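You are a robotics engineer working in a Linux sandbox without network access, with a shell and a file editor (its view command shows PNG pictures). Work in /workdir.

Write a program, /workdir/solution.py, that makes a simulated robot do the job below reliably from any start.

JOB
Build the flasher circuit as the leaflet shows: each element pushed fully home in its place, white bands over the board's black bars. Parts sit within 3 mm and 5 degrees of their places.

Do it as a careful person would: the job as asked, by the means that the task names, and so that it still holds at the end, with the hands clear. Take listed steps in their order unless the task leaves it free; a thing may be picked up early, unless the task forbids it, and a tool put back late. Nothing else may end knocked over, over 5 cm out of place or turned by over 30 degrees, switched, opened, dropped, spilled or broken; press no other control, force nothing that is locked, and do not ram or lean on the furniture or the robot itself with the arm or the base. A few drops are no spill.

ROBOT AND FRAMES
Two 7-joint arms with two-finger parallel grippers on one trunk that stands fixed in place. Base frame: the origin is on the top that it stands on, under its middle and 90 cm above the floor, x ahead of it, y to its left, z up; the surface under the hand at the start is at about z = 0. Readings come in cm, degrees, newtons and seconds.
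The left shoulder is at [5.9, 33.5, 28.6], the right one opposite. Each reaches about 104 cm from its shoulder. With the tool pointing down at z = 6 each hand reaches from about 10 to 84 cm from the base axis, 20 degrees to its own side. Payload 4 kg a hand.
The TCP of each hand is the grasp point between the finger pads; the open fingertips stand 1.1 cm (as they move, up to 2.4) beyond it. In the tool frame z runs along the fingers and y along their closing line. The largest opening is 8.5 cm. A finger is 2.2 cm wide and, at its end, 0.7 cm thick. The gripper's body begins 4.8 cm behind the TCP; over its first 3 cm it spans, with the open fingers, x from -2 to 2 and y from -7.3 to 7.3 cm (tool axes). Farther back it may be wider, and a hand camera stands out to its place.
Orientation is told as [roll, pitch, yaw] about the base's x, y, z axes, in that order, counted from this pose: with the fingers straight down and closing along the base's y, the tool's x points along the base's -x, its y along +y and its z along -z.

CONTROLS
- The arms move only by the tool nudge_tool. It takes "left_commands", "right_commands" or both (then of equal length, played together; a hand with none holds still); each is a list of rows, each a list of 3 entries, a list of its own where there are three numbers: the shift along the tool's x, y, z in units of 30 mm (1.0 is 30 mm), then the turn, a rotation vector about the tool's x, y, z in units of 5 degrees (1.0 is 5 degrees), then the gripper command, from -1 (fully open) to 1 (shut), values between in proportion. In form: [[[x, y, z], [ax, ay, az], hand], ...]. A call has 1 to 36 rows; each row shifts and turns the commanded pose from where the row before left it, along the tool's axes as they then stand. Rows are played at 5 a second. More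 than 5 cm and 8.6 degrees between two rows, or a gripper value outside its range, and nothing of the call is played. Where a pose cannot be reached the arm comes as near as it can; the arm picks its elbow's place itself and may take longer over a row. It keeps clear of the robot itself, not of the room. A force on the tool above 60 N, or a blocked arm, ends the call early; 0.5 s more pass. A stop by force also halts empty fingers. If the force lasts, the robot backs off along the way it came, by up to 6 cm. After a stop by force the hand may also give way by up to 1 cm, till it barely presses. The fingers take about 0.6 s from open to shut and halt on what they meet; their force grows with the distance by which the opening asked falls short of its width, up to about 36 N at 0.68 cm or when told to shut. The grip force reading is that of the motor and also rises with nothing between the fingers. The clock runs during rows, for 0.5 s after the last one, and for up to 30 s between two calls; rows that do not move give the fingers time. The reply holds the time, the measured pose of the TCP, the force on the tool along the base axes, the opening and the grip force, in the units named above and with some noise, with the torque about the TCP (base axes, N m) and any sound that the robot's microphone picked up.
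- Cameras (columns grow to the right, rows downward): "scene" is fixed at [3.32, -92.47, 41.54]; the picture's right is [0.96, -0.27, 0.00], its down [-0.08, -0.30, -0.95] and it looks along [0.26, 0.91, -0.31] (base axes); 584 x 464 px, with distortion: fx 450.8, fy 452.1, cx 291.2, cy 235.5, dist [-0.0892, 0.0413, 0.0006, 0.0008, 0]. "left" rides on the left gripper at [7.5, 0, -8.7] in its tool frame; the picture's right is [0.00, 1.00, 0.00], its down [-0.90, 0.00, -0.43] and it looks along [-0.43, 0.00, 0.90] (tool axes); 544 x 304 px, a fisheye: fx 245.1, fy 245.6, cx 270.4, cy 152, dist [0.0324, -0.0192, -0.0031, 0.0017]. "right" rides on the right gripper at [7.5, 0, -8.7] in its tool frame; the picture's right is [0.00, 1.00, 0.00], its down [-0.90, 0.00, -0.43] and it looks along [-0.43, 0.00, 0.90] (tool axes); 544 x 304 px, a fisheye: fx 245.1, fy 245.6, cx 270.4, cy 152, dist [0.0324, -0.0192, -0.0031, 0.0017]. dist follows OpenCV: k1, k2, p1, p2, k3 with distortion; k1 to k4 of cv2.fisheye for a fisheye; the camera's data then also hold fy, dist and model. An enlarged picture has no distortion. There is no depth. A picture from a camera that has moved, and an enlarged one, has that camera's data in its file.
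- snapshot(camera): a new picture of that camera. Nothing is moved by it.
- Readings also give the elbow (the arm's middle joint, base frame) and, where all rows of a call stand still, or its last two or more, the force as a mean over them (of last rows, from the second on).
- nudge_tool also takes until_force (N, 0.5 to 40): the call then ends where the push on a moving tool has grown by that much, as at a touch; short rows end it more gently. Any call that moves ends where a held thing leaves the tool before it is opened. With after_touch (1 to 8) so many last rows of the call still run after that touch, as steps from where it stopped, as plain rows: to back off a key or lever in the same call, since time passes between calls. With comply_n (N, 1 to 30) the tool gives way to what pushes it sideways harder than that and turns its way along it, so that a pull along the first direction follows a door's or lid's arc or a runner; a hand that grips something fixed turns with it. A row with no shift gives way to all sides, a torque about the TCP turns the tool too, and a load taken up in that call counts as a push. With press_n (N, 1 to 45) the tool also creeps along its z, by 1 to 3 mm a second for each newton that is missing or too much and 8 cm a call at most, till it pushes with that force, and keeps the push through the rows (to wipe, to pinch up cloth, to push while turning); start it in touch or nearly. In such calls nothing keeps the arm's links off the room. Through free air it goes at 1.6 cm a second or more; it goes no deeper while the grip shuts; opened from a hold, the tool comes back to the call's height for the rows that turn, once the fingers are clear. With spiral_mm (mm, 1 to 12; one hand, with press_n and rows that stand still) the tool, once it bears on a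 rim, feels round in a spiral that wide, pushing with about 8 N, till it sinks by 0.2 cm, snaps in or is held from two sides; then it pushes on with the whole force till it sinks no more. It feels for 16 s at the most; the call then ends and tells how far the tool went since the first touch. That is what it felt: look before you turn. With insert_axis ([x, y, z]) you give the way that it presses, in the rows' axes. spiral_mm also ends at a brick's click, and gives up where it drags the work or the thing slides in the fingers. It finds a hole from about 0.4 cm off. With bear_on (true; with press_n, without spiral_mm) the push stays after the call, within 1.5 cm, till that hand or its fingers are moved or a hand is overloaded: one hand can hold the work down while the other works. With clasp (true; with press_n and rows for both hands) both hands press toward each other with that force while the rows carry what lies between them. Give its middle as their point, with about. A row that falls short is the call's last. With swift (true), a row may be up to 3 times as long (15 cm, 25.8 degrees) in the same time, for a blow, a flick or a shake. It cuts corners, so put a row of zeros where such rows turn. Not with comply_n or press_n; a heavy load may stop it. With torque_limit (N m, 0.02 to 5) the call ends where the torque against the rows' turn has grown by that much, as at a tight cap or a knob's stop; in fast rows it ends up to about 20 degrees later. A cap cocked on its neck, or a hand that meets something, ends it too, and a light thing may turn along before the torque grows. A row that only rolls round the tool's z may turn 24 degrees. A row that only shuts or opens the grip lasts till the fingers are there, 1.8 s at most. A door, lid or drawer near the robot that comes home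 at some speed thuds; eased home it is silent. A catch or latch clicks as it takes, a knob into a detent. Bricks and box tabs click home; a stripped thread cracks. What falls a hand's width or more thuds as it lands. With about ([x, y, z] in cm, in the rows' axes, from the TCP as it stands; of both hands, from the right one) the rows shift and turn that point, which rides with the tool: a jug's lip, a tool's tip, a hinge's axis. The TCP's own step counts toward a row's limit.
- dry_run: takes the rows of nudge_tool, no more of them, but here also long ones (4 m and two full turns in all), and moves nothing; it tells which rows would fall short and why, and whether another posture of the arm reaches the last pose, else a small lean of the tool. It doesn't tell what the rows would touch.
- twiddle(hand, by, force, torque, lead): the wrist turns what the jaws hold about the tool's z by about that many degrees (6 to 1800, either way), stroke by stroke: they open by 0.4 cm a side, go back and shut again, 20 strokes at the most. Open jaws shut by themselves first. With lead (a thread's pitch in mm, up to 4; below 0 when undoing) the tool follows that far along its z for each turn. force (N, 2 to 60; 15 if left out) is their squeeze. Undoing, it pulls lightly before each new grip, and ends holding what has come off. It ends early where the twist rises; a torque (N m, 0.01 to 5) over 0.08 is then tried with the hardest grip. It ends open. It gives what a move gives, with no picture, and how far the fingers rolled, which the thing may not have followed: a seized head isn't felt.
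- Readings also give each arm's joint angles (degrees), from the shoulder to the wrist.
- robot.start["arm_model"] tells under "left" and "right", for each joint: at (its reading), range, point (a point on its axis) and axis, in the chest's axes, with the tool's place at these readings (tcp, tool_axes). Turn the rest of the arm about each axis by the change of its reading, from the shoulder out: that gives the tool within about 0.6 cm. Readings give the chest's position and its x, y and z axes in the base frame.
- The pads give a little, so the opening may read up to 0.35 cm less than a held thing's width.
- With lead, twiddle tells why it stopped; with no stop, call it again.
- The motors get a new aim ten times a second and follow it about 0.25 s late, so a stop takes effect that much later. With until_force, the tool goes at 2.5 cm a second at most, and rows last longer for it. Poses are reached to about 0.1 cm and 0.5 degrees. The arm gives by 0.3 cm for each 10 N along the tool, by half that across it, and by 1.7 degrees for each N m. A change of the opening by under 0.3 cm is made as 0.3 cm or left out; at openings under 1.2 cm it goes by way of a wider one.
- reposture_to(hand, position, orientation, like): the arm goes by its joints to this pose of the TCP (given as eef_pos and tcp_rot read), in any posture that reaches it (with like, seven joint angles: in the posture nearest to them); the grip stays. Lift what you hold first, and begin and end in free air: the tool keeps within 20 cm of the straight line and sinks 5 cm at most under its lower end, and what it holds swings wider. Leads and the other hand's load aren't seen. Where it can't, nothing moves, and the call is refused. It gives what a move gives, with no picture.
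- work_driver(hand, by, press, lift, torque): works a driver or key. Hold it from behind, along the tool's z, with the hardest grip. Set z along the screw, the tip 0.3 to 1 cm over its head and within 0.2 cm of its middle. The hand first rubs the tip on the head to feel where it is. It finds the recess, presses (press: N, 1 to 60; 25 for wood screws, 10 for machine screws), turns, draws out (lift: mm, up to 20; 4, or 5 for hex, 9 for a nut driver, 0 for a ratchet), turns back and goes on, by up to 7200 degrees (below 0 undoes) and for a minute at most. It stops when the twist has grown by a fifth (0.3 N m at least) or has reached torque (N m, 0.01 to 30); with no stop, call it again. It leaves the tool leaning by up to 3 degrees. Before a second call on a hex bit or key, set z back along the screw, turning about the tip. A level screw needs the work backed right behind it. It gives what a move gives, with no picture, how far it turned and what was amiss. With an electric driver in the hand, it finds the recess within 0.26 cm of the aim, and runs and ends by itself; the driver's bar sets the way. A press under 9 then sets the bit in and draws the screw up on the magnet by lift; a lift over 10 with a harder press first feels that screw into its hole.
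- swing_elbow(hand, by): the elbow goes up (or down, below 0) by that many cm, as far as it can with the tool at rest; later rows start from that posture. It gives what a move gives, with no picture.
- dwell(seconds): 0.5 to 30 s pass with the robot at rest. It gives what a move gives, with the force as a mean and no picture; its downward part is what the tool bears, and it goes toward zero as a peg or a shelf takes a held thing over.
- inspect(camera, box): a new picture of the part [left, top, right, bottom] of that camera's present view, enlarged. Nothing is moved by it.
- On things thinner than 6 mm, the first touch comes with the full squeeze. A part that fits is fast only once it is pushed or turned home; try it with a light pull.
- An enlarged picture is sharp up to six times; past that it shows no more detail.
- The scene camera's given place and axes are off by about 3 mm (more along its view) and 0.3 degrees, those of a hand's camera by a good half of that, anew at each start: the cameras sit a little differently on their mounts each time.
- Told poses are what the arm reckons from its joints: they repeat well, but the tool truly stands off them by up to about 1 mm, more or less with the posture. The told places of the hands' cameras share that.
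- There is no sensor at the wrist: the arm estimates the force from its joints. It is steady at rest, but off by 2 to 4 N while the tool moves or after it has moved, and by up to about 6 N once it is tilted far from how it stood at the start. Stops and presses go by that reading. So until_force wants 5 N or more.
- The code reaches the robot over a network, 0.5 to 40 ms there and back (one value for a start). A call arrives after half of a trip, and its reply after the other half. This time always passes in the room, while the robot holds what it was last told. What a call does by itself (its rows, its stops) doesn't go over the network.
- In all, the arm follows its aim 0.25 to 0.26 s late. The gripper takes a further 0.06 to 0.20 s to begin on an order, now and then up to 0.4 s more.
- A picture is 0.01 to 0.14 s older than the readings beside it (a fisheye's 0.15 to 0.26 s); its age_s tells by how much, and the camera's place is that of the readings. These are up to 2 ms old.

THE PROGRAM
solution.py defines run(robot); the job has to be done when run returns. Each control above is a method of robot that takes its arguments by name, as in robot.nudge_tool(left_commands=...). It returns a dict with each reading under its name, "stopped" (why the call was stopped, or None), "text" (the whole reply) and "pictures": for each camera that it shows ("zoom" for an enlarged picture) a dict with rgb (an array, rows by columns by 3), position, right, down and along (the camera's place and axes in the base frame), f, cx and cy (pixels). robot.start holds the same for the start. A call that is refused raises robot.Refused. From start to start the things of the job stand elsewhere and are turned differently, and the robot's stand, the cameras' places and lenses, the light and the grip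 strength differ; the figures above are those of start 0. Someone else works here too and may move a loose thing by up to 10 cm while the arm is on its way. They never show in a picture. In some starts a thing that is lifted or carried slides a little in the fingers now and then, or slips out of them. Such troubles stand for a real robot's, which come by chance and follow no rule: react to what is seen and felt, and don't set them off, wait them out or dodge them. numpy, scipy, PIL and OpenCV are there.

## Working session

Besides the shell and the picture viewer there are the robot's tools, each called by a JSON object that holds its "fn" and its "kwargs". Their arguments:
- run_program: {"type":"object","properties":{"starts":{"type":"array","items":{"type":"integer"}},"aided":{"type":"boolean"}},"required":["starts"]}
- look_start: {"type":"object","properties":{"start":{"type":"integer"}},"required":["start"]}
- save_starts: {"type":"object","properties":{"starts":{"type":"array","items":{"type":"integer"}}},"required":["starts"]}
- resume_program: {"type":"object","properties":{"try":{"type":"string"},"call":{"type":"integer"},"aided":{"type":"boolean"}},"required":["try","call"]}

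Start 0 reads:
time: 0.0
left_eef_pos: [41.35, 20.03, 33.7]
left_tcp_rot: [0.0, 0.0, -0.1]
left_wrist_force: [0.0, 0.0, 0.0]
left_moment: [0.0, 0.0, 0.0]
left_finger_gap: 8.53
left_grasp_force: 0.0
left_joint angles: [-11.3, 12.5, -39.1, 89.8, 8.0, 80.5, 151.6]
left_elbow: [14.42, 35.42, 69.71]
right_eef_pos: [36.46, -9.23, 33.52]
right_tcp_rot: [0.0, 0.0, 0.1]
right_wrist_force: [0.0, 0.0, 0.0]
right_moment: [0.0, 0.0, 0.0]
right_finger_gap: 8.53
right_grasp_force: 0.1
right_joint angles: [22.3, 11.6, -19.3, 89.0, 3.9, 80.1, 138.2]
right_elbow: [13.89, -30.4, 69.8]
chest position: [-0.0, -0.03, 28.59]
chest axes: [[1.0, 0.0, 0.0], [0.0, 1.0, 0.0], [0.0, 0.0, 1.0]]
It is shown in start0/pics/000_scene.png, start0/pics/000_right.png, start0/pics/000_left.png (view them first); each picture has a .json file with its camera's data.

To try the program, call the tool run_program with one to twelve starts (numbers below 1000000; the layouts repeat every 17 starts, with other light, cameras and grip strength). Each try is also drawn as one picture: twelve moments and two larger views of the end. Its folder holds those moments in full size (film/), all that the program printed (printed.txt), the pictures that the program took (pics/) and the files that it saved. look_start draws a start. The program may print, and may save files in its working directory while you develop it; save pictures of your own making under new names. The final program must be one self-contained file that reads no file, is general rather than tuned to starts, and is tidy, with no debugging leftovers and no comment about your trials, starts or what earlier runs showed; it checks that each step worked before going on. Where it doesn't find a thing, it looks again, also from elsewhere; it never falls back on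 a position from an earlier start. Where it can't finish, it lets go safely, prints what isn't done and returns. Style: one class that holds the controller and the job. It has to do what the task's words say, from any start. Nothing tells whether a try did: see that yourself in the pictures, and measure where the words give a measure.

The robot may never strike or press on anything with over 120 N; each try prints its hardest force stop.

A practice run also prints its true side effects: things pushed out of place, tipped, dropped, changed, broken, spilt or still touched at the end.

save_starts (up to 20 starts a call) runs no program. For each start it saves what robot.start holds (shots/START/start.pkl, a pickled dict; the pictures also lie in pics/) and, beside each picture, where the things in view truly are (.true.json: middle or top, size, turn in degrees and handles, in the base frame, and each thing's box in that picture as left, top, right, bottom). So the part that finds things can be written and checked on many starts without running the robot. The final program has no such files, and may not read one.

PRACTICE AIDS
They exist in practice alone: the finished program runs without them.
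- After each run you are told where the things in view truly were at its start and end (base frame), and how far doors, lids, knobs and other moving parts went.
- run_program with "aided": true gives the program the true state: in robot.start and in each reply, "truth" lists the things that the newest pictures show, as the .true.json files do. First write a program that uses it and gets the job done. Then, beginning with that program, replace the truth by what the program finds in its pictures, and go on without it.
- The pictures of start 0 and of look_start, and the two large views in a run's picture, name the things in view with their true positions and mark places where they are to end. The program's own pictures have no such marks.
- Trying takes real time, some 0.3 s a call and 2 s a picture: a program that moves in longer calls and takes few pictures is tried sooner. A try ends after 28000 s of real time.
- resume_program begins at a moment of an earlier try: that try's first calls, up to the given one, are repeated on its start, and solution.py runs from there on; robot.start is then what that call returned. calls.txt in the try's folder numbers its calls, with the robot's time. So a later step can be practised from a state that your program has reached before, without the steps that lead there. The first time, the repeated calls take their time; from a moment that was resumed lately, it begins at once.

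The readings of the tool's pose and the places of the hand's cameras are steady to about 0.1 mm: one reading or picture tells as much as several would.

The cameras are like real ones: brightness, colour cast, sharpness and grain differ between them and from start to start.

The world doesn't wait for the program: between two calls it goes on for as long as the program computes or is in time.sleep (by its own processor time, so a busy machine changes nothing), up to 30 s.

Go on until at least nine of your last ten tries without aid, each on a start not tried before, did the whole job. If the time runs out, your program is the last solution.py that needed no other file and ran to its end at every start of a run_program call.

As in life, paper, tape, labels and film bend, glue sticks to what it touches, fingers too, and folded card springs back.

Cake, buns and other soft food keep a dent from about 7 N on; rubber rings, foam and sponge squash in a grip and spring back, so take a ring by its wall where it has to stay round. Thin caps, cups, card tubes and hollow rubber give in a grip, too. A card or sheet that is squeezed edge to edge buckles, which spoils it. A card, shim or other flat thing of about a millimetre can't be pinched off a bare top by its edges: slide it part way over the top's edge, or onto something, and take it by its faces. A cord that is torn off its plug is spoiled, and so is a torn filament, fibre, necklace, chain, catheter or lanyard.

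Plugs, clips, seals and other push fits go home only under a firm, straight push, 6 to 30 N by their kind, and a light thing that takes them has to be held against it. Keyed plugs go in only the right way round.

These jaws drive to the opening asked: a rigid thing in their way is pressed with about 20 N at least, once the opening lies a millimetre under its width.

```bash
cd /workdir; ls -laR . | head -50; cat start0/pics/*.json; python3 -c "import cv2, numpy, scipy; print(cv2.__version__, numpy.__version__, scipy.__version__)"; nproc; free -g
```

```text
.:
total 16
drwxr-xr-x  4 agent agent 4096 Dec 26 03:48 .
drwxr-xr-x 22 root  root  4096 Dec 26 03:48 ..
drwxr-xr-x  2 agent agent 4096 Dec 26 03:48 pics
drwxr-xr-x  3 agent agent 4096 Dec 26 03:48 start0

./pics:
total 8
drwxr-xr-x 2 agent agent 4096 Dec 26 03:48 .
drwxr-xr-x 4 agent agent 4096 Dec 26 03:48 ..

./start0:
total 12
drwxr-xr-x 3 agent agent 4096 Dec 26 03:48 .
drwxr-xr-x 4 agent agent 4096 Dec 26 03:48 ..
drwxr-xr-x 2 agent agent 4096 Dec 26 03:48 pics

./start0/pics:
total 1012
drwxr-xr-x 2 agent agent   4096 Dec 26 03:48 .
drwxr-xr-x 3 agent agent   4096 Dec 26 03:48 ..
-rw-r--r-- 1 agent agent    264 Jan  1  1970 000_left.json
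-rw-r--r-- 1 agent agent 279707 Jan  1  1970 000_left.png
-rw-r--r-- 1 agent agent    269 Jan  1  1970 000_right.json
-rw-r--r-- 1 agent agent 289454 Jan  1  1970 000_right.png
-rw-r--r-- 1 agent agent    272 Jan  1  1970 000_scene.json
-rw-r--r-- 1 agent agent 440838 Jan  1  1970 000_scene.png
{"position": [33.93, 20.11, 42.46], "right": [0.0015, 1.0, 0.0017], "down": [0.9028, -0.002, 0.43], "along": [0.43, 0.0008, -0.9028], "f": 245.1, "cx": 270.4, "cy": 152.0, "fy": 245.6, "dist": [0.0324, -0.0192, -0.0031, 0.0017], "model": "fisheye", "age_s": 0.244}{"position": [28.89, -9.24, 42.31], "right": [-0.0021, 1.0, 0.0007], "down": [0.9026, 0.0015, 0.4304], "along": [0.4304, 0.0015, -0.9026], "f": 245.1, "cx": 270.4, "cy": 152.0, "fy": 245.6, "dist": [0.0324, -0.0192, -0.0031, 0.0017], "model": "fisheye", "age_s": 0.175}{"position": [3.32, -92.47, 41.54], "right": [0.9627, -0.2705, 0.0], "down": [-0.0848, -0.302, -0.9495], "along": [0.2568, 0.9141, -0.3137], "f": 450.8, "cx": 291.2, "cy": 235.5, "fy": 452.1, "dist": [-0.0892, 0.0413, 0.0006, 0.0008, 0], "model": "radial", "age_s": 0.044}4.12.0 2.3.5 1.16.1
2
               total        used        free      shared  buff/cache   available
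Mem:               3           0           3           0           0           3
Swap:              0           0           0
```

View /workdir/start0/pics/000_scene.png

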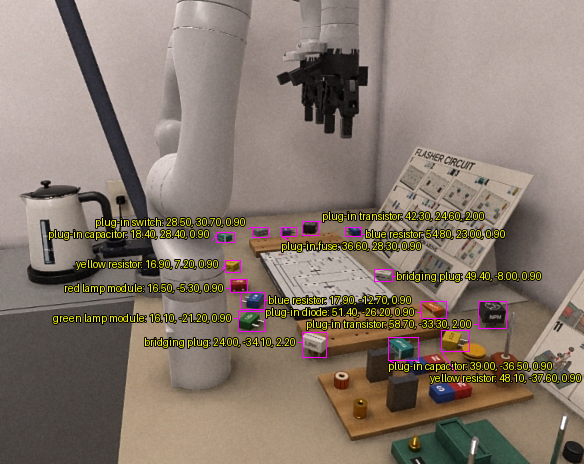

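View /workdir/start0/pics/000_right.png

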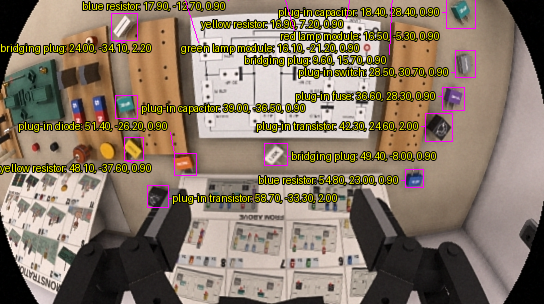

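View /workdir/start0/pics/000_left.png

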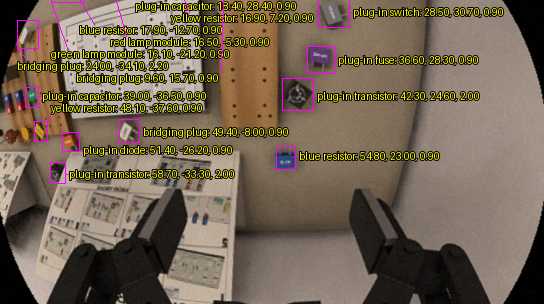

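{"fn": "save_starts", "kwargs": {"starts": [0,1,2,3,4,5,6,7,8,9,10,11,12,13,14,15,16]}}

```text
shots/0: start.pkl, pics/000_scene.true.json, pics/000_right.true.json, pics/000_left.true.json
shots/1: start.pkl, pics/000_scene.true.json, pics/000_right.true.json, pics/000_left.true.json
shots/2: start.pkl, pics/000_scene.true.json, pics/000_right.true.json, pics/000_left.true.json
shots/3: start.pkl, pics/000_scene.true.json, pics/000_right.true.json, pics/000_left.true.json
shots/4: start.pkl, pics/000_scene.true.json, pics/000_right.true.json, pics/000_left.true.json
shots/5: start.pkl, pics/000_scene.true.json, pics/000_right.true.json, pics/000_left.true.json
shots/6: start.pkl, pics/000_scene.true.json, pics/000_right.true.json, pics/000_left.true.json
shots/7: start.pkl, pics/000_scene.true.json, pics/000_right.true.json, pics/000_left.true.json
shots/8: start.pkl, pics/000_scene.true.json, pics/000_right.true.json, pics/000_left.true.json
shots/9: start.pkl, pics/000_scene.true.json, pics/000_right.true.json, pics/000_left.true.json
shots/10: start.pkl, pics/000_scene.true.json, pics/000_right.true.json, pics/000_left.true.json
shots/11: start.pkl, pics/000_scene.true.json, pics/000_right.true.json, pics/000_left.true.json
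shots/12: start.pkl, pics/000_scene.true.json, pics/000_right.true.json, pics/000_left.true.json
shots/13: start.pkl, pics/000_scene.true.json, pics/000_right.true.json, pics/000_left.true.json
shots/14: start.pkl, pics/000_scene.true.json, pics/000_right.true.json, pics/000_left.true.json
shots/15: start.pkl, pics/000_scene.true.json, pics/000_right.true.json, pics/000_left.true.json
shots/16: start.pkl, pics/000_scene.true.json, pics/000_right.true.json, pics/000_left.true.json
```

{"fn": "look_start", "kwargs": {"start": 1}}

```text
time: 0.0
left_eef_pos: [43.37, 15.03, 32.97]
left_tcp_rot: [0.1, -0.1, -0.4]
left_wrist_force: [0.0, 0.0, 0.0]
left_moment: [0.0, 0.0, 0.0]
left_finger_gap: 8.51
left_grasp_force: 0.0
left_joint angles: [-5.3, 19.4, -43.7, 84.4, 13.5, 81.5, 141.6]
left_elbow: [19.5, 34.98, 68.4]
right_eef_pos: [47.55, -26.33, 28.89]
right_tcp_rot: [0.1, -0.1, -0.1]
right_wrist_force: [0.0, 0.0, 0.0]
right_moment: [0.0, 0.0, 0.0]
right_finger_gap: 8.51
right_grasp_force: 0.0
right_joint angles: [-36.4, 37.6, -79.8, 88.7, 37.1, 84.7, 135.2]
right_elbow: [25.62, -48.79, 62.32]
chest position: [0.02, 0.01, 28.56]
chest axes: [[1.0, -0.0004, 0.0], [0.0004, 1.0, 0.0], [0.0, 0.0, 1.0]]
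pictures: runs/002_start1/pics/000_scene.png, runs/002_start1/pics/000_right.png, runs/002_start1/pics/000_left.png
```

```bash
cd /workdir; cat shots/0/pics/000_scene.true.json; echo; python3 -c "
import pickle
s=pickle.load(open('shots/0/start.pkl','rb'))
for k,v in s.items():
    if k=='pictures':
        for c,p in v.items(): print(c,{a:(b if a!='rgb' else b.shape) for a,b in p.items()})
    else: print(k,v)
"
```

```text
{"time_s": 0.0, "things": [{"name": "plug-in transistor", "centre": [42.3, 24.6, 2.0], "size": [3.6, 3.6, 4.0], "yaw": -122.0, "tilt": 0, "foot_top_z": [0.0, 4.0], "box": [302, 221, 318, 235]}, {"name": "plug-in transistor", "centre": [58.7, -33.3, 2.0], "size": [3.6, 3.6, 4.0], "yaw": 161.0, "tilt": 0, "foot_top_z": [0.0, 4.0], "box": [478, 301, 506, 328]}, {"name": "plug-in capacitor", "centre": [18.4, 28.4, 0.9], "size": [3.6, 1.7, 4.0], "yaw": -51.0, "tilt": 90, "foot_top_z": [0.0, 1.7], "box": [216, 232, 234, 242]}, {"name": "plug-in capacitor", "centre": [39.0, -36.5, 0.9], "size": [3.6, 1.7, 4.0], "yaw": -82.0, "tilt": 90, "foot_top_z": [0.0, 1.7], "box": [388, 337, 418, 360]}, {"name": "yellow resistor", "centre": [16.9, 7.2, 0.9], "size": [3.6, 1.7, 4.0], "yaw": -44.0, "tilt": 90, "foot_top_z": [0.0, 1.7], "box": [225, 260, 240, 272]}, {"name": "yellow resistor", "centre": [48.1, -37.6, 0.9], "size": [3.6, 1.7, 4.0], "yaw": -136.0, "tilt": 93, "foot_top_z": [0.0, 1.9], "box": [441, 330, 469, 351]}, {"name": "blue resistor", "centre": [54.8, 23.0, 0.9], "size": [3.6, 1.7, 4.0], "yaw": 91.0, "tilt": 90, "foot_top_z": [0.0, 1.7], "box": [345, 227, 361, 236]}, {"name": "blue resistor", "centre": [17.9, -12.7, 0.9], "size": [3.6, 1.7, 4.0], "yaw": 60.0, "tilt": 90, "foot_top_z": [0.0, 1.7], "box": [241, 292, 264, 309]}, {"name": "red lamp module",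 "centre": [16.5, -5.3, 0.9], "size": [3.6, 1.7, 4.5], "yaw": 171.0, "tilt": 90, "foot_top_z": [0.0, 1.7], "box": [230, 279, 247, 292]}, {"name": "green lamp module", "centre": [16.1, -21.2, 0.9], "size": [3.6, 1.7, 4.5], "yaw": -131.0, "tilt": 90, "foot_top_z": [0.0, 1.7], "box": [238, 311, 265, 331]}, {"name": "bridging plug", "centre": [24.0, -34.1, 2.2], "size": [3.6, 1.7, 3.4], "yaw": 131.0, "tilt": 0, "foot_top_z": [0.5, 3.9], "box": [302, 332, 326, 357]}, {"name": "bridging plug", "centre": [49.4, -8.0, 0.9], "size": [3.6, 1.7, 3.4], "yaw": -38.0, "tilt": 90, "foot_top_z": [0.0, 1.7], "box": [374, 269, 392, 281]}, {"name": "bridging plug", "centre": [9.6, 15.7, 0.9], "size": [3.6, 1.7, 3.4], "yaw": 46.0, "tilt": 90, "foot_top_z": [0.0, 1.7]}, {"name": "plug-in fuse", "centre": [36.6, 28.3, 0.9], "size": [3.6, 1.7, 4.0], "yaw": -96.0, "tilt": 90, "foot_top_z": [0.0, 1.7], "box": [281, 227, 296, 236]}, {"name": "plug-in diode", "centre": [51.4, -26.2, 0.9], "size": [3.6, 1.7, 4.0], "yaw": -79.0, "tilt": 90, "foot_top_z": [0.0, 1.7], "box": [421, 301, 446, 318]}, {"name": "plug-in switch", "centre": [28.5, 30.7, 0.9], "size": [3.6, 1.7, 4.0], "yaw": 22.0, "tilt": 90, "foot_top_z": [0.0, 1.7], "box": [252, 227, 268, 237]}]}
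stopped None
text time: 0.0
left_eef_pos: [41.35, 20.03, 33.7]
left_tcp_rot: [0.0, 0.0, -0.1]
left_wrist_force: [0.0, 0.0, 0.0]
left_moment: [0.0, 0.0, 0.0]
left_finger_gap: 8.53
left_grasp_force: 0.0
left_joint angles: [-11.3, 12.5, -39.1, 89.8, 8.0, 80.5, 151.6]
left_elbow: [14.42, 35.42, 69.71]
right_eef_pos: [36.46, -9.23, 33.52]
right_tcp_rot: [0.0, 0.0, 0.1]
right_wrist_force: [0.0, 0.0, 0.0]
right_moment: [0.0, 0.0, 0.0]
right_finger_gap: 8.53
right_grasp_force: 0.1
right_joint angles: [22.3, 11.6, -19.3, 89.0, 3.9, 80.1, 138.2]
right_elbow: [13.89, -30.4, 69.8]
chest position: [-0.0, -0.03, 28.59]
chest axes: [[1.0, 0.0, 0.0], [0.0, 1.0, 0.0], [0.0, 0.0, 1.0]]
time 0.0
left_eef_pos [41.35, 20.03, 33.7]
left_tcp_rot [0.0, 0.0, -0.1]
left_wrist_force [0.0, 0.0, 0.0]
left_moment [0.0, 0.0, 0.0]
left_finger_gap 8.53
left_grasp_force 0.0
left_joint angles [-11.3, 12.5, -39.1, 89.8, 8.0, 80.5, 151.6]
left_elbow [14.42, 35.42, 69.71]
right_eef_pos [36.46, -9.23, 33.52]
right_tcp_rot [0.0, 0.0, 0.1]
right_wrist_force [0.0, 0.0, 0.0]
right_moment [0.0, 0.0, 0.0]
right_finger_gap 8.53
right_grasp_force 0.1
right_joint angles [22.3, 11.6, -19.3, 89.0, 3.9, 80.1, 138.2]
right_elbow [13.89, -30.4, 69.8]
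chest position [-0.0, -0.03, 28.59]
chest axes [[1.0, 0.0, 0.0], [0.0, 1.0, 0.0], [0.0, 0.0, 1.0]]
scene {'position': array([  3.32, -92.47,  41.54]), 'right': array([ 0.9627, -0.2705,  0.    ]), 'down': array([-0.0848, -0.302 , -0.9495]), 'along': array([ 0.2568,  0.9141, -0.3137]), 'f': 450.8, 'cx': 291.2, 'cy': 235.5, 'fy': 452.1, 'dist': array([-0.0892,  0.0413,  0.0006,  0.0008,  0.    ]), 'model': 'radial', 'age_s': 0.044, 'rgb': (464, 584, 3)}
right {'position': array([28.89, -9.24, 42.31]), 'right': array([-2.1e-03,  1.0e+00,  7.0e-04]), 'down': array([0.9026, 0.0015, 0.4304]), 'along': array([ 0.4304,  0.0015, -0.9026]), 'f': 245.1, 'cx': 270.4, 'cy': 152.0, 'fy': 245.6, 'dist': array([ 0.0324, -0.0192, -0.0031,  0.0017]), 'model': 'fisheye', 'age_s': 0.175, 'rgb': (304, 544, 3)}
left {'position': array([33.93, 20.11, 42.46]), 'right': array([0.0015, 1.    , 0.0017]), 'down': array([ 0.9028, -0.002 ,  0.43  ]), 'along': array([ 4.300e-01,  8.000e-04, -9.028e-01]), 'f': 245.1, 'cx': 270.4, 'cy': 152.0, 'fy': 245.6, 'dist': array([ 0.0324, -0.0192, -0.0031,  0.0017]), 'model': 'fisheye', 'age_s': 0.244, 'rgb': (304, 544, 3)}
arm_model {'left': {'at': [-11.3, 12.5, -39.13, 89.83, 7.99, 80.55, 151.63], 'range': [[-175.0, 175.0], [-126.0, 126.0], [-175.0, 175.0], [2.0, 145.0], [-175.0, 175.0], [-117.0, 117.0], [-175.0, 175.0]], 'point': [[6.0, 33.0, -12.83], [5.89, 33.53, 0.0], [10.24, 35.04, 20.54], [14.41, 35.37, 41.17], [32.2, 25.01, 37.82], [41.37, 20.01, 36.07], [41.35, 20.01, 19.32]], 'axis': [[0.0, 0.0, -1.0], [-0.1959, 0.9806, 0.0], [0.2123, 0.0424, 0.9763], [0.4522, 0.8814, -0.1366], [0.8669, -0.4704, -0.165], [0.477, 0.8789, 0.0004], [-0.0005, 0.0008, -1.0]], 'slides': [False, False, False, False, False, False, False], 'tcp': [41.35, 20.02, 5.12], 'tool_axes':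 [[-1.0, 0.0021, 0.0005], [0.0021, 1.0, 0.0008], [-0.0005, 0.0008, -1.0]]}, 'right': {'at': [22.3, 11.62, -19.3, 88.95, 3.88, 80.1, 138.19], 'range': [[-175.0, 175.0], [-126.0, 126.0], [-175.0, 175.0], [2.0, 145.0], [-175.0, 175.0], [-117.0, 117.0], [-175.0, 175.0]], 'point': [[6.0, -33.0, -12.83], [6.2, -33.5, 0.0], [10.37, -32.48, 20.61], [13.87, -30.39, 41.26], [28.73, -16.2, 37.71], [36.49, -9.22, 35.89], [36.47, -9.21, 19.14]], 'axis': [[0.0, 0.0, 1.0], [-0.3794, 0.9252, 0.0], [-0.1864, -0.0764, -0.9795], [-0.6576, 0.7504, 0.0666], [-0.7332, -0.6578, 0.1722], [-0.6678, 0.7443, -0.0001], [0.0001, 0.0003, 1.0]], 'slides': [False, False, False, False, False, False, False], 'tcp': [36.47, -9.22, 4.94], 'tool_axes': [[-1.0, -0.0016, 0.0001], [-0.0016, 1.0, -0.0003], [-0.0001, -0.0003, -1.0]]}}
```

View /workdir/runs/002_start1/pics/000_scene.png

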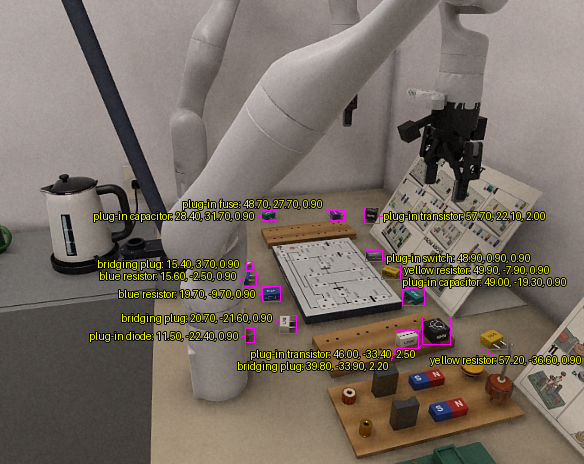

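```bash
cd /workdir; cat > solution.py <<'EOF'
def run(robot):
    r = robot.inspect(camera="scene", box=[370,130,540,310])
    print(r["text"]); print({k:(v if k!='rgb' else v.shape) for k,v in r["pictures"]["zoom"].items()})
    r = robot.inspect(camera="right", box=[160,170,380,304])
    print(r["text"]); print({k:(v if k!='rgb' else v.shape) for k,v in r["pictures"]["zoom"].items()})
    r = robot.inspect(camera="right", box=[180,0,400,150])
    r = robot.inspect(camera="scene", box=[210,210,400,370])
    r = robot.snapshot(camera="right")
    print(r.keys())
    print(r.get("truth"))
    r = robot.nudge_tool(right_commands=[[[0,0,0],[0,0,0],-1]])
    print(r["text"]); print(r.keys(), r["pictures"].keys())
EOF
```

```text
(no output)
```

{"fn": "run_program", "kwargs": {"starts": [0], "aided": true}}

```text
start 0: the program ran to its end; ended at 1 s after 6 calls; force stops 0; side effects: none; picture: runs/003_start0/film.png
truly, at the start (base frame, cm): plug-in transistor middle [42.3, 24.6, 2.0], turned -122.0 degrees; plug-in transistor middle [58.7, -33.3, 2.0], turned 161.0 degrees; plug-in capacitor middle [18.4, 28.4, 0.9], turned -51.0 degrees; plug-in capacitor middle [39.0, -36.5, 0.9], turned -82.0 degrees; yellow resistor middle [16.9, 7.2, 0.9], turned -44.0 degrees; yellow resistor middle [48.1, -37.6, 0.9], turned -136.0 degrees; blue resistor middle [54.8, 23.0, 0.9], turned 91.0 degrees; blue resistor middle [17.9, -12.7, 0.9], turned 60.0 degrees; red lamp module middle [16.5, -5.3, 0.9], turned 171.0 degrees; green lamp module middle [16.1, -21.2, 0.9], turned -131.0 degrees; bridging plug middle [24.0, -34.1, 2.2], turned 131.0 degrees; bridging plug middle [49.4, -8.0, 0.9], turned -38.0 degrees; bridging plug middle [9.6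, 15.7, 0.9], turned 46.0 degrees; plug-in fuse middle [36.6, 28.3, 0.9], turned -96.0 degrees; plug-in diode middle [51.4, -26.2, 0.9], turned -79.0 degrees; plug-in switch middle [28.5, 30.7, 0.9], turned 22.0 degrees
truly, at the end (base frame, cm): plug-in transistor middle [42.3, 24.6, 2.0], turned -122.0 degrees; plug-in transistor middle [58.7, -33.3, 2.0], turned 161.0 degrees; plug-in capacitor middle [18.4, 28.4, 0.9], turned -51.0 degrees; plug-in capacitor middle [39.0, -36.5, 0.9], turned -82.0 degrees; yellow resistor middle [16.9, 7.2, 0.9], turned -44.0 degrees; yellow resistor middle [48.1, -37.6, 0.9], turned -136.0 degrees; blue resistor middle [54.8, 23.0, 0.9], turned 91.0 degrees; blue resistor middle [17.9, -12.7, 0.9], turned 60.0 degrees; red lamp module middle [16.5, -5.3, 0.9], turned 171.0 degrees; green lamp module middle [16.1, -21.2, 0.9], turned -131.0 degrees; bridging plug middle [24.0, -34.1, 2.2], turned 131.0 degrees; bridging plug middle [49.4, -8.0, 0.9], turned -38.0 degrees; bridging plug middle [9.6, 15.7, 0.9], turned 46.0 degrees; plug-in fuse middle [36.6, 28.3, 0.9], turned -96.0 degrees; plug-in diode middle [51.4, -26.2, 0.9], turned -79.0 degrees; plug-in switch middle [28.5, 30.7, 0.9], turned 22.0 degrees
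 [0.0, 1.7]}, {'name': 'blue resistor', 'centre': [17.9, -12.7, 0.9], 'size': [3.6, 1.7, 4.0], 'yaw': 60.0, 'tilt': 90, 'foot_top_z': [0.0, 1.7]}, {'name': 'red lamp module', 'centre': [16.5, -5.3, 0.9], 'size': [3.6, 1.7, 4.5], 'yaw': 171.0, 'tilt': 90, 'foot_top_z': [0.0, 1.7]}, {'name': 'green lamp module', 'centre': [16.1, -21.2, 0.9], 'size': [3.6, 1.7, 4.5], 'yaw': -131.0, 'tilt': 90, 'foot_top_z': [0.0, 1.7]}, {'name': 'bridging plug', 'centre': [24.0, -34.1, 2.2], 'size': [3.6, 1.7, 3.4], 'yaw': 131.0, 'tilt': 0, 'foot_top_z': [0.5, 3.9]}, {'name': 'bridging plug', 'centre': [49.4, -8.0, 0.9], 'size': [3.6, 1.7, 3.4], 'yaw': -38.0, 'tilt': 90, 'foot_top_z': [0.0, 1.7]}, {'name': 'bridging plug', 'centre': [9.6, 15.7, 0.9], 'size': [3.6, 1.7, 3.4], 'yaw': 46.0, 'tilt': 90, 'foot_top_z': [0.0, 1.7]}, {'name': 'plug-in fuse', 'centre': [36.6, 28.3, 0.9], 'size': [3.6, 1.7, 4.0], 'yaw': -96.0, 'tilt': 90, 'foot_top_z': [0.0, 1.7]}, {'name': 'plug-in diode', 'centre': [51.4, -26.2, 0.9], 'size': [3.6, 1.7, 4.0], 'yaw': -79.0, 'tilt': 90, 'foot_top_z': [0.0, 1.7]}, {'name': 'plug-in switch', 'centre': [28.5, 30.7, 0.9], 'size': [3.6, 1.7, 4.0], 'yaw': 22.0, 'tilt': 90, 'foot_top_z': [0.0, 1.7]}]
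time: 0.8
left_eef_pos: [41.35, 20.03, 33.7]
left_tcp_rot: [0.0, 0.0, -0.1]
left_wrist_force: [0.0, 0.0, 0.0]
left_mean force: [0.02, -0.01, 0.0]
left_moment: [0.0, 0.0, 0.0]
left_finger_gap: 8.53
left_grasp_force: 0.1
left_joint angles: [-11.3, 12.5, -39.1, 89.8, 8.0, 80.5, 151.6]
left_elbow: [14.42, 35.42, 69.71]
right_eef_pos: [36.46, -9.23, 33.52]
right_tcp_rot: [0.0, 0.0, 0.1]
right_wrist_force: [0.0, 0.0, 0.0]
right_mean force: [0.0, 0.0, 0.02]
right_moment: [-0.01, 0.01, 0.0]
right_finger_gap: 8.53
right_grasp_force: 0.1
right_joint angles: [22.3, 11.6, -19.3, 89.0, 3.9, 80.1, 138.2]
right_elbow: [13.89, -30.4, 69.8]
right joints allow a turn about the tool's z of: [320.0, -40.0]
chest position: [-0.0, -0.03, 28.59]
chest axes: [[1.0, 0.0, 0.0], [0.0, 1.0, 0.0], [0.0, 0.0, 1.0]]
dict_keys(['stopped', 'text', 'time', 'left_eef_pos', 'left_tcp_rot', 'left_wrist_force', 'left_mean force', 'left_moment', 'left_finger_gap', 'left_grasp_force', 'left_joint angles', 'left_elbow', 'right_eef_pos', 'right_tcp_rot', 'right_wrist_force', 'right_mean force', 'right_moment', 'right_finger_gap', 'right_grasp_force', 'right_joint angles', 'right_elbow', "right joints allow a turn about the tool's z of", 'chest position', 'chest axes', 'truth', 'pictures']) dict_keys([])
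```

```bash
cd /workdir; ls -R runs/003_start0; head -c 3000 runs/003_start0/printed.txt; cat runs/003_start0/calls.txt
```

```text
runs/003_start0:
calls.txt
film
film.png
pics
printed.txt
solution.py

runs/003_start0/film:
00_0s.png
01_0s.png
02_0s.png
03_0s.png
04_0s.png
05_0s.png
06_1s.png
07_1s.png
08_1s.png
09_1s.png
10_1s.png
11_1s.png

runs/003_start0/pics:
000_left.json
000_left.png
000_right.json
000_right.png
000_scene.json
000_scene.png
001_zoom.json
001_zoom.png
002_zoom.json
002_zoom.png
003_zoom.json
003_zoom.png
004_zoom.json
004_zoom.png
005_right.json
005_right.png
2.51 times; it has an f, cx and cy of its own
{'position': array([  3.32, -92.47,  41.54]), 'right': array([ 0.9627, -0.2705,  0.    ]), 'down': array([-0.0848, -0.302 , -0.9495]), 'along': array([ 0.2568,  0.9141, -0.3137]), 'f': 1130.0, 'cx': -127.4, 'cy': 271.3, 'age_s': 0.064, 'rgb': (462, 584, 3)}
2.01 times; it has an f, cx and cy of its own
{'position': array([28.89, -9.23, 42.31]), 'right': array([-1.7e-03,  1.0e+00,  7.0e-04]), 'down': array([0.9027, 0.0012, 0.4302]), 'along': array([ 0.4302,  0.0013, -0.9027]), 'f': 491.7, 'cx': 273.0, 'cy': 66.1, 'age_s': 0.171, 'rgb': (544, 544, 3)}
dict_keys(['stopped', 'text', 'taken', 'truth', 'pictures'])
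[{'name': 'plug-in transistor', 'centre': [42.3, 24.6, 2.0], 'size': [3.6, 3.6, 4.0], 'yaw': -122.0, 'tilt': 0, 'foot_top_z': [0.0, 4.0]}, {'name': 'plug-in transistor', 'centre': [58.7, -33.3, 2.0], 'size': [3.6, 3.6, 4.0], 'yaw': 161.0, 'tilt': 0, 'foot_top_z': [0.0, 4.0]}, {'name': 'plug-in capacitor', 'centre': [18.4, 28.4, 0.9], 'size': [3.6, 1.7, 4.0], 'yaw': -51.0, 'tilt': 90, 'foot_top_z': [0.0, 1.7]}, {'name': 'plug-in capacitor', 'centre': [39.0, -36.5, 0.9], 'size': [3.6, 1.7, 4.0], 'yaw': -82.0, 'tilt': 90, 'foot_top_z': [0.0, 1.7]}, {'name': 'yellow resistor', 'centre': [16.9, 7.2, 0.9], 'size': [3.6, 1.7, 4.0], 'yaw': -44.0, 'tilt': 90, 'foot_top_z': [0.0, 1.7]}, {'name': 'yellow resistor', 'centre': [48.1, -37.6, 0.9], 'size': [3.6, 1.7, 4.0], 'yaw': -136.0, 'tilt': 93, 'foot_top_z': [0.0, 1.9]}, {'name': 'blue resistor', 'centre': [54.8, 23.0, 0.9], 'size': [3.6, 1.7, 4.0], 'yaw': 91.0, 'tilt': 90, 'foot_top_z': [0.0, 1.7]}, {'name': 'blue resistor', 'centre': [17.9, -12.7, 0.9], 'size': [3.6, 1.7, 4.0], 'yaw': 60.0, 'tilt': 90, 'foot_top_z': [0.0, 1.7]}, {'name': 'red lamp module', 'centre': [16.5, -5.3, 0.9], 'size': [3.6, 1.7, 4.5], 'yaw': 171.0, 'tilt': 90, 'foot_top_z': [0.0, 1.7]}, {'name': 'green lamp module', 'centre': [16.1, -21.2, 0.9], 'size': [3.6, 1.7, 4.5], 'yaw': -131.0, 'tilt': 90, 'foot_top_z': [0.0, 1.7]}, {'name': 'bridging plug', 'centre': [24.0, -34.1, 2.2], 'size': [3.6, 1.7, 3.4], 'yaw': 131.0, 'tilt': 0, 'foot_top_z': [0.5, 3.9]}, {'name': 'bridging plug', 'centre': [49.4, -8.0, 0.9], 'size': [3.6, 1.7, 3.4], 'yaw': -38.0, 'tilt': 90, 'foot_top_z': [0.0, 1.7]}, {'name': 'bridging plug', 'centre': [9.6, 15.7, 0.9], 'size': [3.6, 1.7, 3.4], 'yaw': 46.0, 'tilt': 90, 'foot_top_z': [0.0, 1.7]}, {'name': 'plug-in fuse', 'centre': [36.6,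 28.3, 0.9], 'size': [3.6, 1.7, 4.0], 'yaw': -96.0, 'tilt': 90, 'foot_top_z': [0.0, 1.7]}, {'name': 'plug-in diode', 'centre': [51.4, -26.2, 0.9], 'size': [3.6, 1.7, 4.0], 'yaw': -79.0, 'tilt': 90, 'foot_top_z': [0.0, 1.7]}, {'name': 'plug-in switch', 'centre': [28.5, 30.7, 0.9], 'size': [3.6, 1.7, 4.0], 'yaw': 22.0, 'tilt': 90, 'foot_top_z': [0.0, 1.7]}]
time: 0.8
left_eef_pos: [41.35, 20.03, 33.7]
left_tcp_rot: [0.0, 0.0, -0.1]
left_wrist_force: [0.0, 0.0, 0.0]
left_mean force: [0.02, -0.01, 0.0]
left_moment: [0.0, 0.0, 0.0]
left1 0.0 s inspect
2 0.0 s inspect
3 0.0 s inspect
4 0.1 s inspect
5 0.1 s snapshot
6 0.8 s nudge_tool
```

View /workdir/runs/003_start0/film.png

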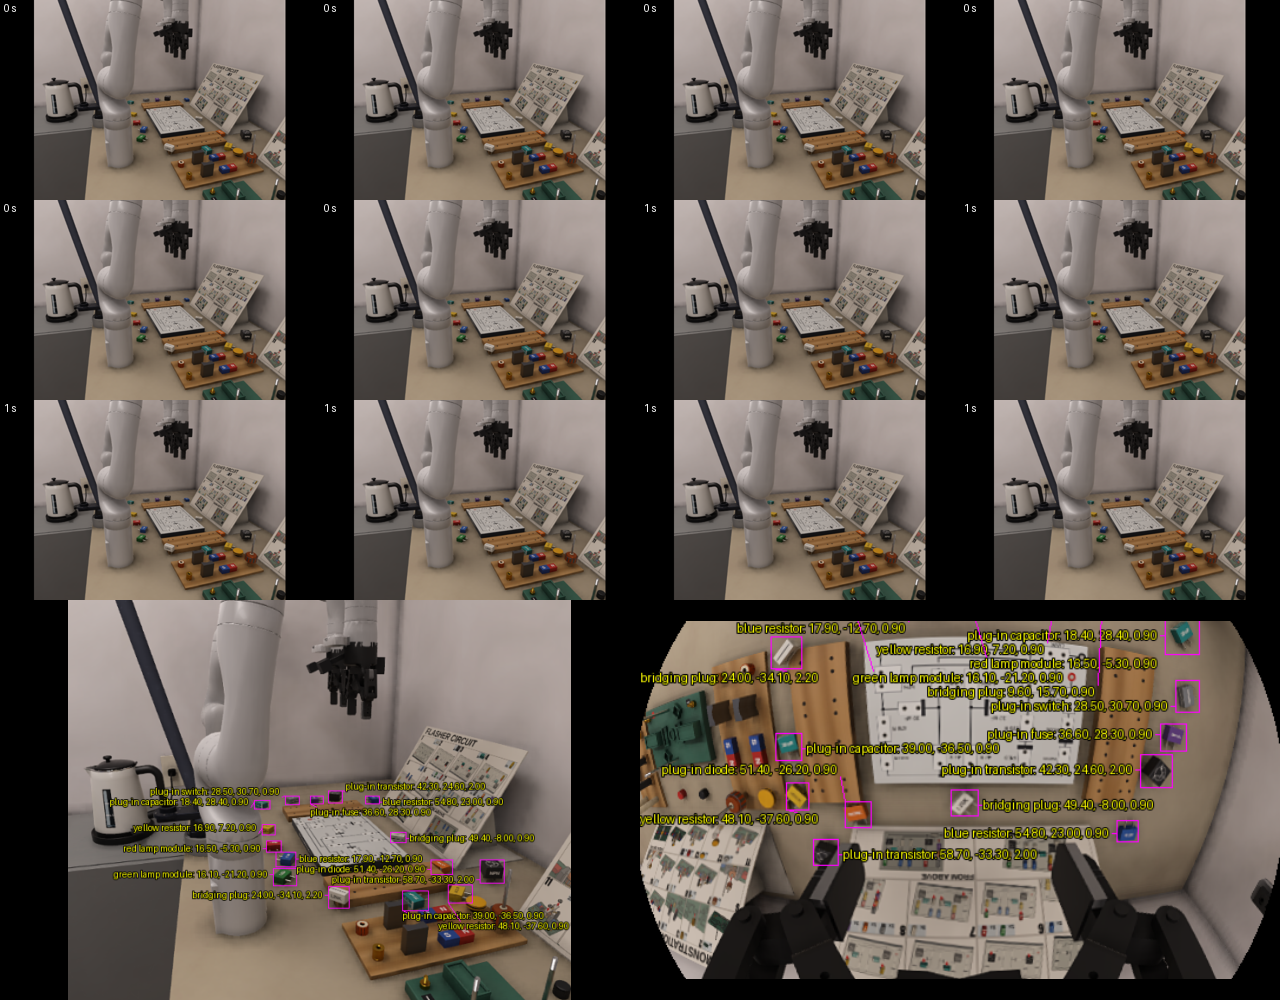

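View /workdir/runs/003_start0/pics/001_zoom.png

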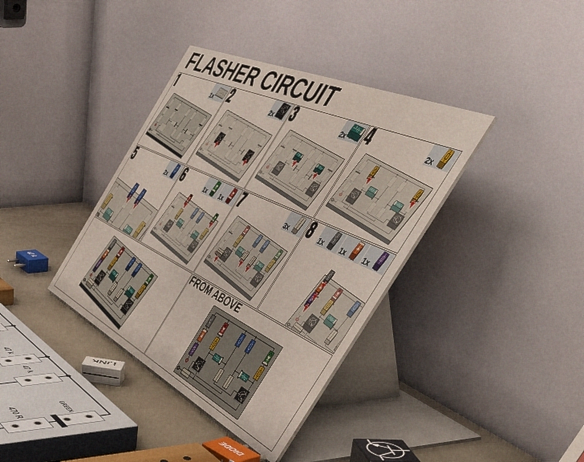

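View /workdir/runs/003_start0/pics/002_zoom.png

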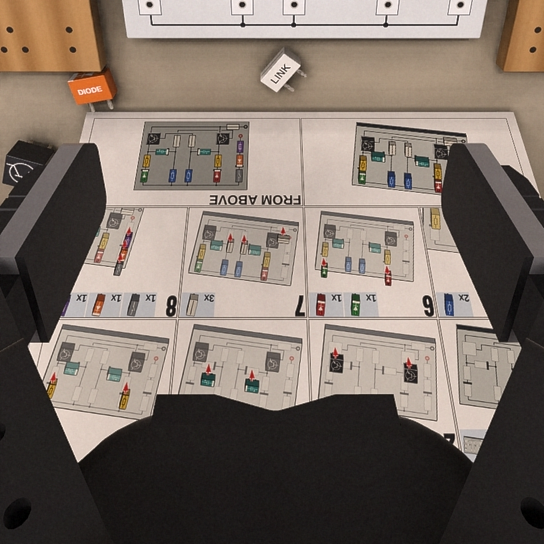

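View /workdir/runs/003_start0/pics/003_zoom.png

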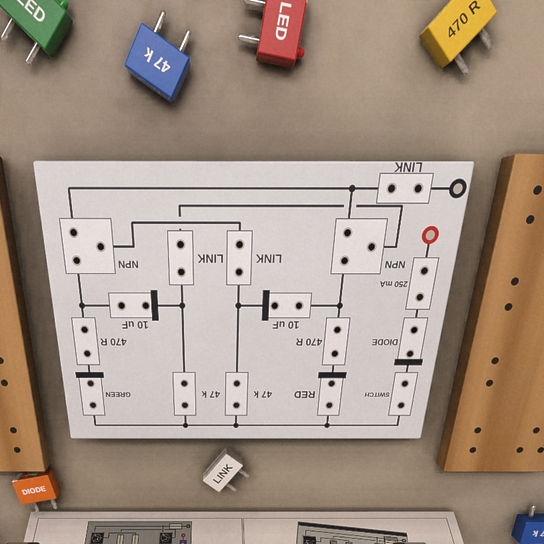

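```bash
cd /workdir; cat > tab.py <<'EOF'
import json,glob,pickle
import numpy as np
allt={}
for s in range(17):
    th={}
    for f in glob.glob(f'shots/{s}/pics/*.true.json'):
        for t in json.load(open(f))['things']:
            th[(t['name'],tuple(t['centre']))]=t
    allt[s]=list(th.values())
    st=pickle.load(open(f'shots/{s}/start.pkl','rb'))
    print(s,len(th),st['left_eef_pos'],st['right_eef_pos'],st['pictures']['scene']['position'], st['pictures']['left']['rgb'].shape, st['pictures']['left']['f'],st['pictures']['left'].get('model'), st['chest position'])
    print('   ',[(t['name'].replace('plug-in ',''),t['tilt'],t['foot_top_z']) for t in th.values() if t['tilt']!=90 ])
pickle.dump(allt,open('allt.pkl','wb'))
import cv2
ims=[]
for s in range(17):
    st=pickle.load(open(f'shots/{s}/start.pkl','rb'))
    im=cv2.resize(st['pictures']['scene']['rgb'],(438,348),interpolation=cv2.INTER_AREA)
    cv2.putText(im,str(s),(5,25),0,1,(255,255,0),2)
    ims.append(im)
ims.append(ims[0]*0)
for k in range(2):
    cv2.imwrite(f'pics/scenes{k}.png',np.vstack([np.hstack(ims[9*k+3*i:9*k+3*i+3]) for i in range(3)])[:,:,::-1])
EOF
python3 tab.py; python3 -c "import matplotlib; print(matplotlib.__version__)"; python3 -c "import torch"; python3 -c "import sklearn"; python3 -c "import mujoco"; pip list 2>/dev/null; which gcc g++
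```

```text
0 16 [41.35, 20.03, 33.7] [36.46, -9.23, 33.52] [  3.32 -92.47  41.54] (304, 544, 3) 245.1 fisheye [-0.0, -0.03, 28.59]
    [('transistor', 0, [0.0, 4.0]), ('transistor', 0, [0.0, 4.0]), ('yellow resistor', 93, [0.0, 1.9]), ('bridging plug', 0, [0.5, 3.9])]
1 16 [43.37, 15.03, 32.97] [47.55, -26.33, 28.89] [  3.35 -89.9   54.19] (304, 544, 3) 245.1 fisheye [0.02, 0.01, 28.56]
    [('transistor', 0, [0.0, 4.0]), ('transistor', 0, [0.5, 4.5]), ('bridging plug', 0, [0.5, 3.9])]
2 16 [38.68, 38.14, 24.77] [37.62, -0.69, 31.67] [  -5.95 -102.65   93.34] (304, 544, 3) 245.1 fisheye [-0.01, 0.01, 28.59]
    [('transistor', 0, [0.0, 4.0]), ('transistor', 0, [0.0, 4.0])]
3 16 [43.65, 14.41, 33.56] [49.09, -23.32, 31.07] [ 12.08 -86.83  43.43] (304, 544, 3) 245.1 fisheye [-0.01, -0.0, 28.6]
    [('transistor', 0, [0.0, 4.0]), ('transistor', 0, [0.0, 4.0]), ('capacitor', 0, [0.5, 4.5]), ('fuse', 0, [0.5, 4.5]), ('switch', 0, [0.5, 4.5])]
4 16 [43.08, 16.13, 34.17] [50.4, -20.3, 24.72] [ -16.98 -126.84   49.19] (304, 544, 3) 245.1 fisheye [-0.01, -0.01, 28.58]
    [('transistor', 0, [0.0, 4.0]), ('transistor', 0, [0.0, 4.0])]
5 16 [49.48, 57.1, 26.79] [37.39, 3.99, 26.08] [  5.8   13.   111.72] (304, 544, 3) 245.1 fisheye [-0.02, -0.01, 28.59]
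    [('transistor', 0, [0.5, 4.5]), ('transistor', 0, [0.0, 4.0])]
6 16 [46.16, 58.88, 30.0] [45.2, 8.49, 27.85] [  6.11 -73.89  37.26] (304, 544, 3) 245.1 fisheye [-0.0, 0.01, 28.56]
    [('transistor', 0, [0.0, 4.0]), ('transistor', 0, [0.5, 4.5])]
7 16 [41.81, 19.18, 27.19] [49.5, -22.55, 26.79] [ -1.67  12.97 105.61] (304, 544, 3) 245.1 fisheye [0.0, -0.01, 28.59]
    [('transistor', 0, [0.0, 4.0]), ('transistor', 0, [0.5, 4.5])]
8 16 [41.96, 50.58, 34.63] [37.1, 5.69, 27.3] [ 10.62 -74.79  38.04] (304, 544, 3) 245.1 fisheye [-0.0, -0.01, 28.59]
    [('transistor', 0, [0.0, 4.0]), ('transistor', 66, [-0.6, 4.3]), ('diode', 0, [0.5, 4.5])]
9 16 [41.18, 20.5, 34.23] [43.7, -14.32, 30.74] [ 11.66 -92.01  47.88] (304, 544, 3) 245.1 fisheye [0.0, -0.0, 28.57]
    [('transistor', 0, [0.0, 4.0])]
10 16 [47.35, 33.13, 24.35] [36.89, -7.52, 34.69] [-48.65 -54.04  57.79] (304, 544, 3) 245.1 fisheye [-0.01, 0.0, 28.58]
    [('transistor', 0, [0.0, 4.0]), ('transistor', 0, [0.0, 4.0]), ('yellow resistor', 0, [0.5, 4.5]), ('green lamp module', 0, [0.5, 5.0]), ('bridging plug', 0, [0.5, 3.9])]
11 16 [43.37, 39.92, 29.31] [36.86, -7.5, 34.11] [-42.31 -55.    46.95] (304, 544, 3) 245.1 fisheye [-0.0, -0.01, 28.58]
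    [('transistor', 0, [0.0, 4.0]), ('transistor', 0, [0.5, 4.5]), ('switch', 0, [0.5, 4.5])]
12 16 [46.22, 60.81, 27.28] [37.6, 1.67, 28.5] [-42.51 -39.72  50.19] (304, 544, 3) 245.1 fisheye [-0.0, -0.0, 28.58]
    [('transistor', 16, [-0.3, 4.8]), ('transistor', 0, [0.5, 4.5]), ('bridging plug', 0, [0.5, 3.9])]
13 16 [41.74, 19.2, 28.32] [49.43, -22.67, 30.79] [-17.74 -10.81 134.48] (304, 544, 3) 245.1 fisheye [-0.01, 0.0, 28.58]
    [('transistor', 0, [0.0, 4.0])]
14 16 [44.53, 60.61, 26.92] [37.58, 1.43, 30.74] [-37.39 -49.56  46.98] (304, 544, 3) 245.1 fisheye [0.01, 0.01, 28.58]
    [('transistor', 0, [0.0, 4.0]), ('transistor', 0, [0.0, 4.0]), ('bridging plug', 40, [-0.5, 3.2])]
15 16 [49.56, 22.24, 27.48] [43.71, -14.18, 25.39] [-10.23 -10.73 104.69] (304, 544, 3) 245.1 fisheye [-0.0, 0.01, 28.59]
    [('transistor', 0, [0.0, 4.0]), ('diode', 0, [0.5, 4.5])]
16 16 [46.38, 28.3, 25.34] [44.09, -13.07, 27.55] [  0.56   0.16 107.33] (304, 544, 3) 245.1 fisheye [0.01, -0.0, 28.59]
    [('transistor', 0, [0.0, 4.0]), ('transistor', 0, [0.0, 4.0]), ('bridging plug', 0, [0.5, 3.9]), ('diode', 0, [0.5, 4.5])]Traceback (most recent call last):
  File "<string>", line 1, in <module>
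    import matplotlib; print(matplotlib.__version__)
    ^^^^^^^^^^^^^^^^^
ModuleNotFoundError: No module named 'matplotlib'
Traceback (most recent call last):
  File "<string>", line 1, in <module>
    import torch
ModuleNotFoundError: No module named 'torch'
Traceback (most recent call last):
  File "<string>", line 1, in <module>
    import sklearn
ModuleNotFoundError: No module named 'sklearn'
which: no gcc in (/usr/local/sbin:/usr/local/bin:/usr/sbin:/usr/bin:/sbin:/bin)
which: no g++ in (/usr/local/sbin:/usr/local/bin:/usr/sbin:/usr/bin:/sbin:/bin)
```

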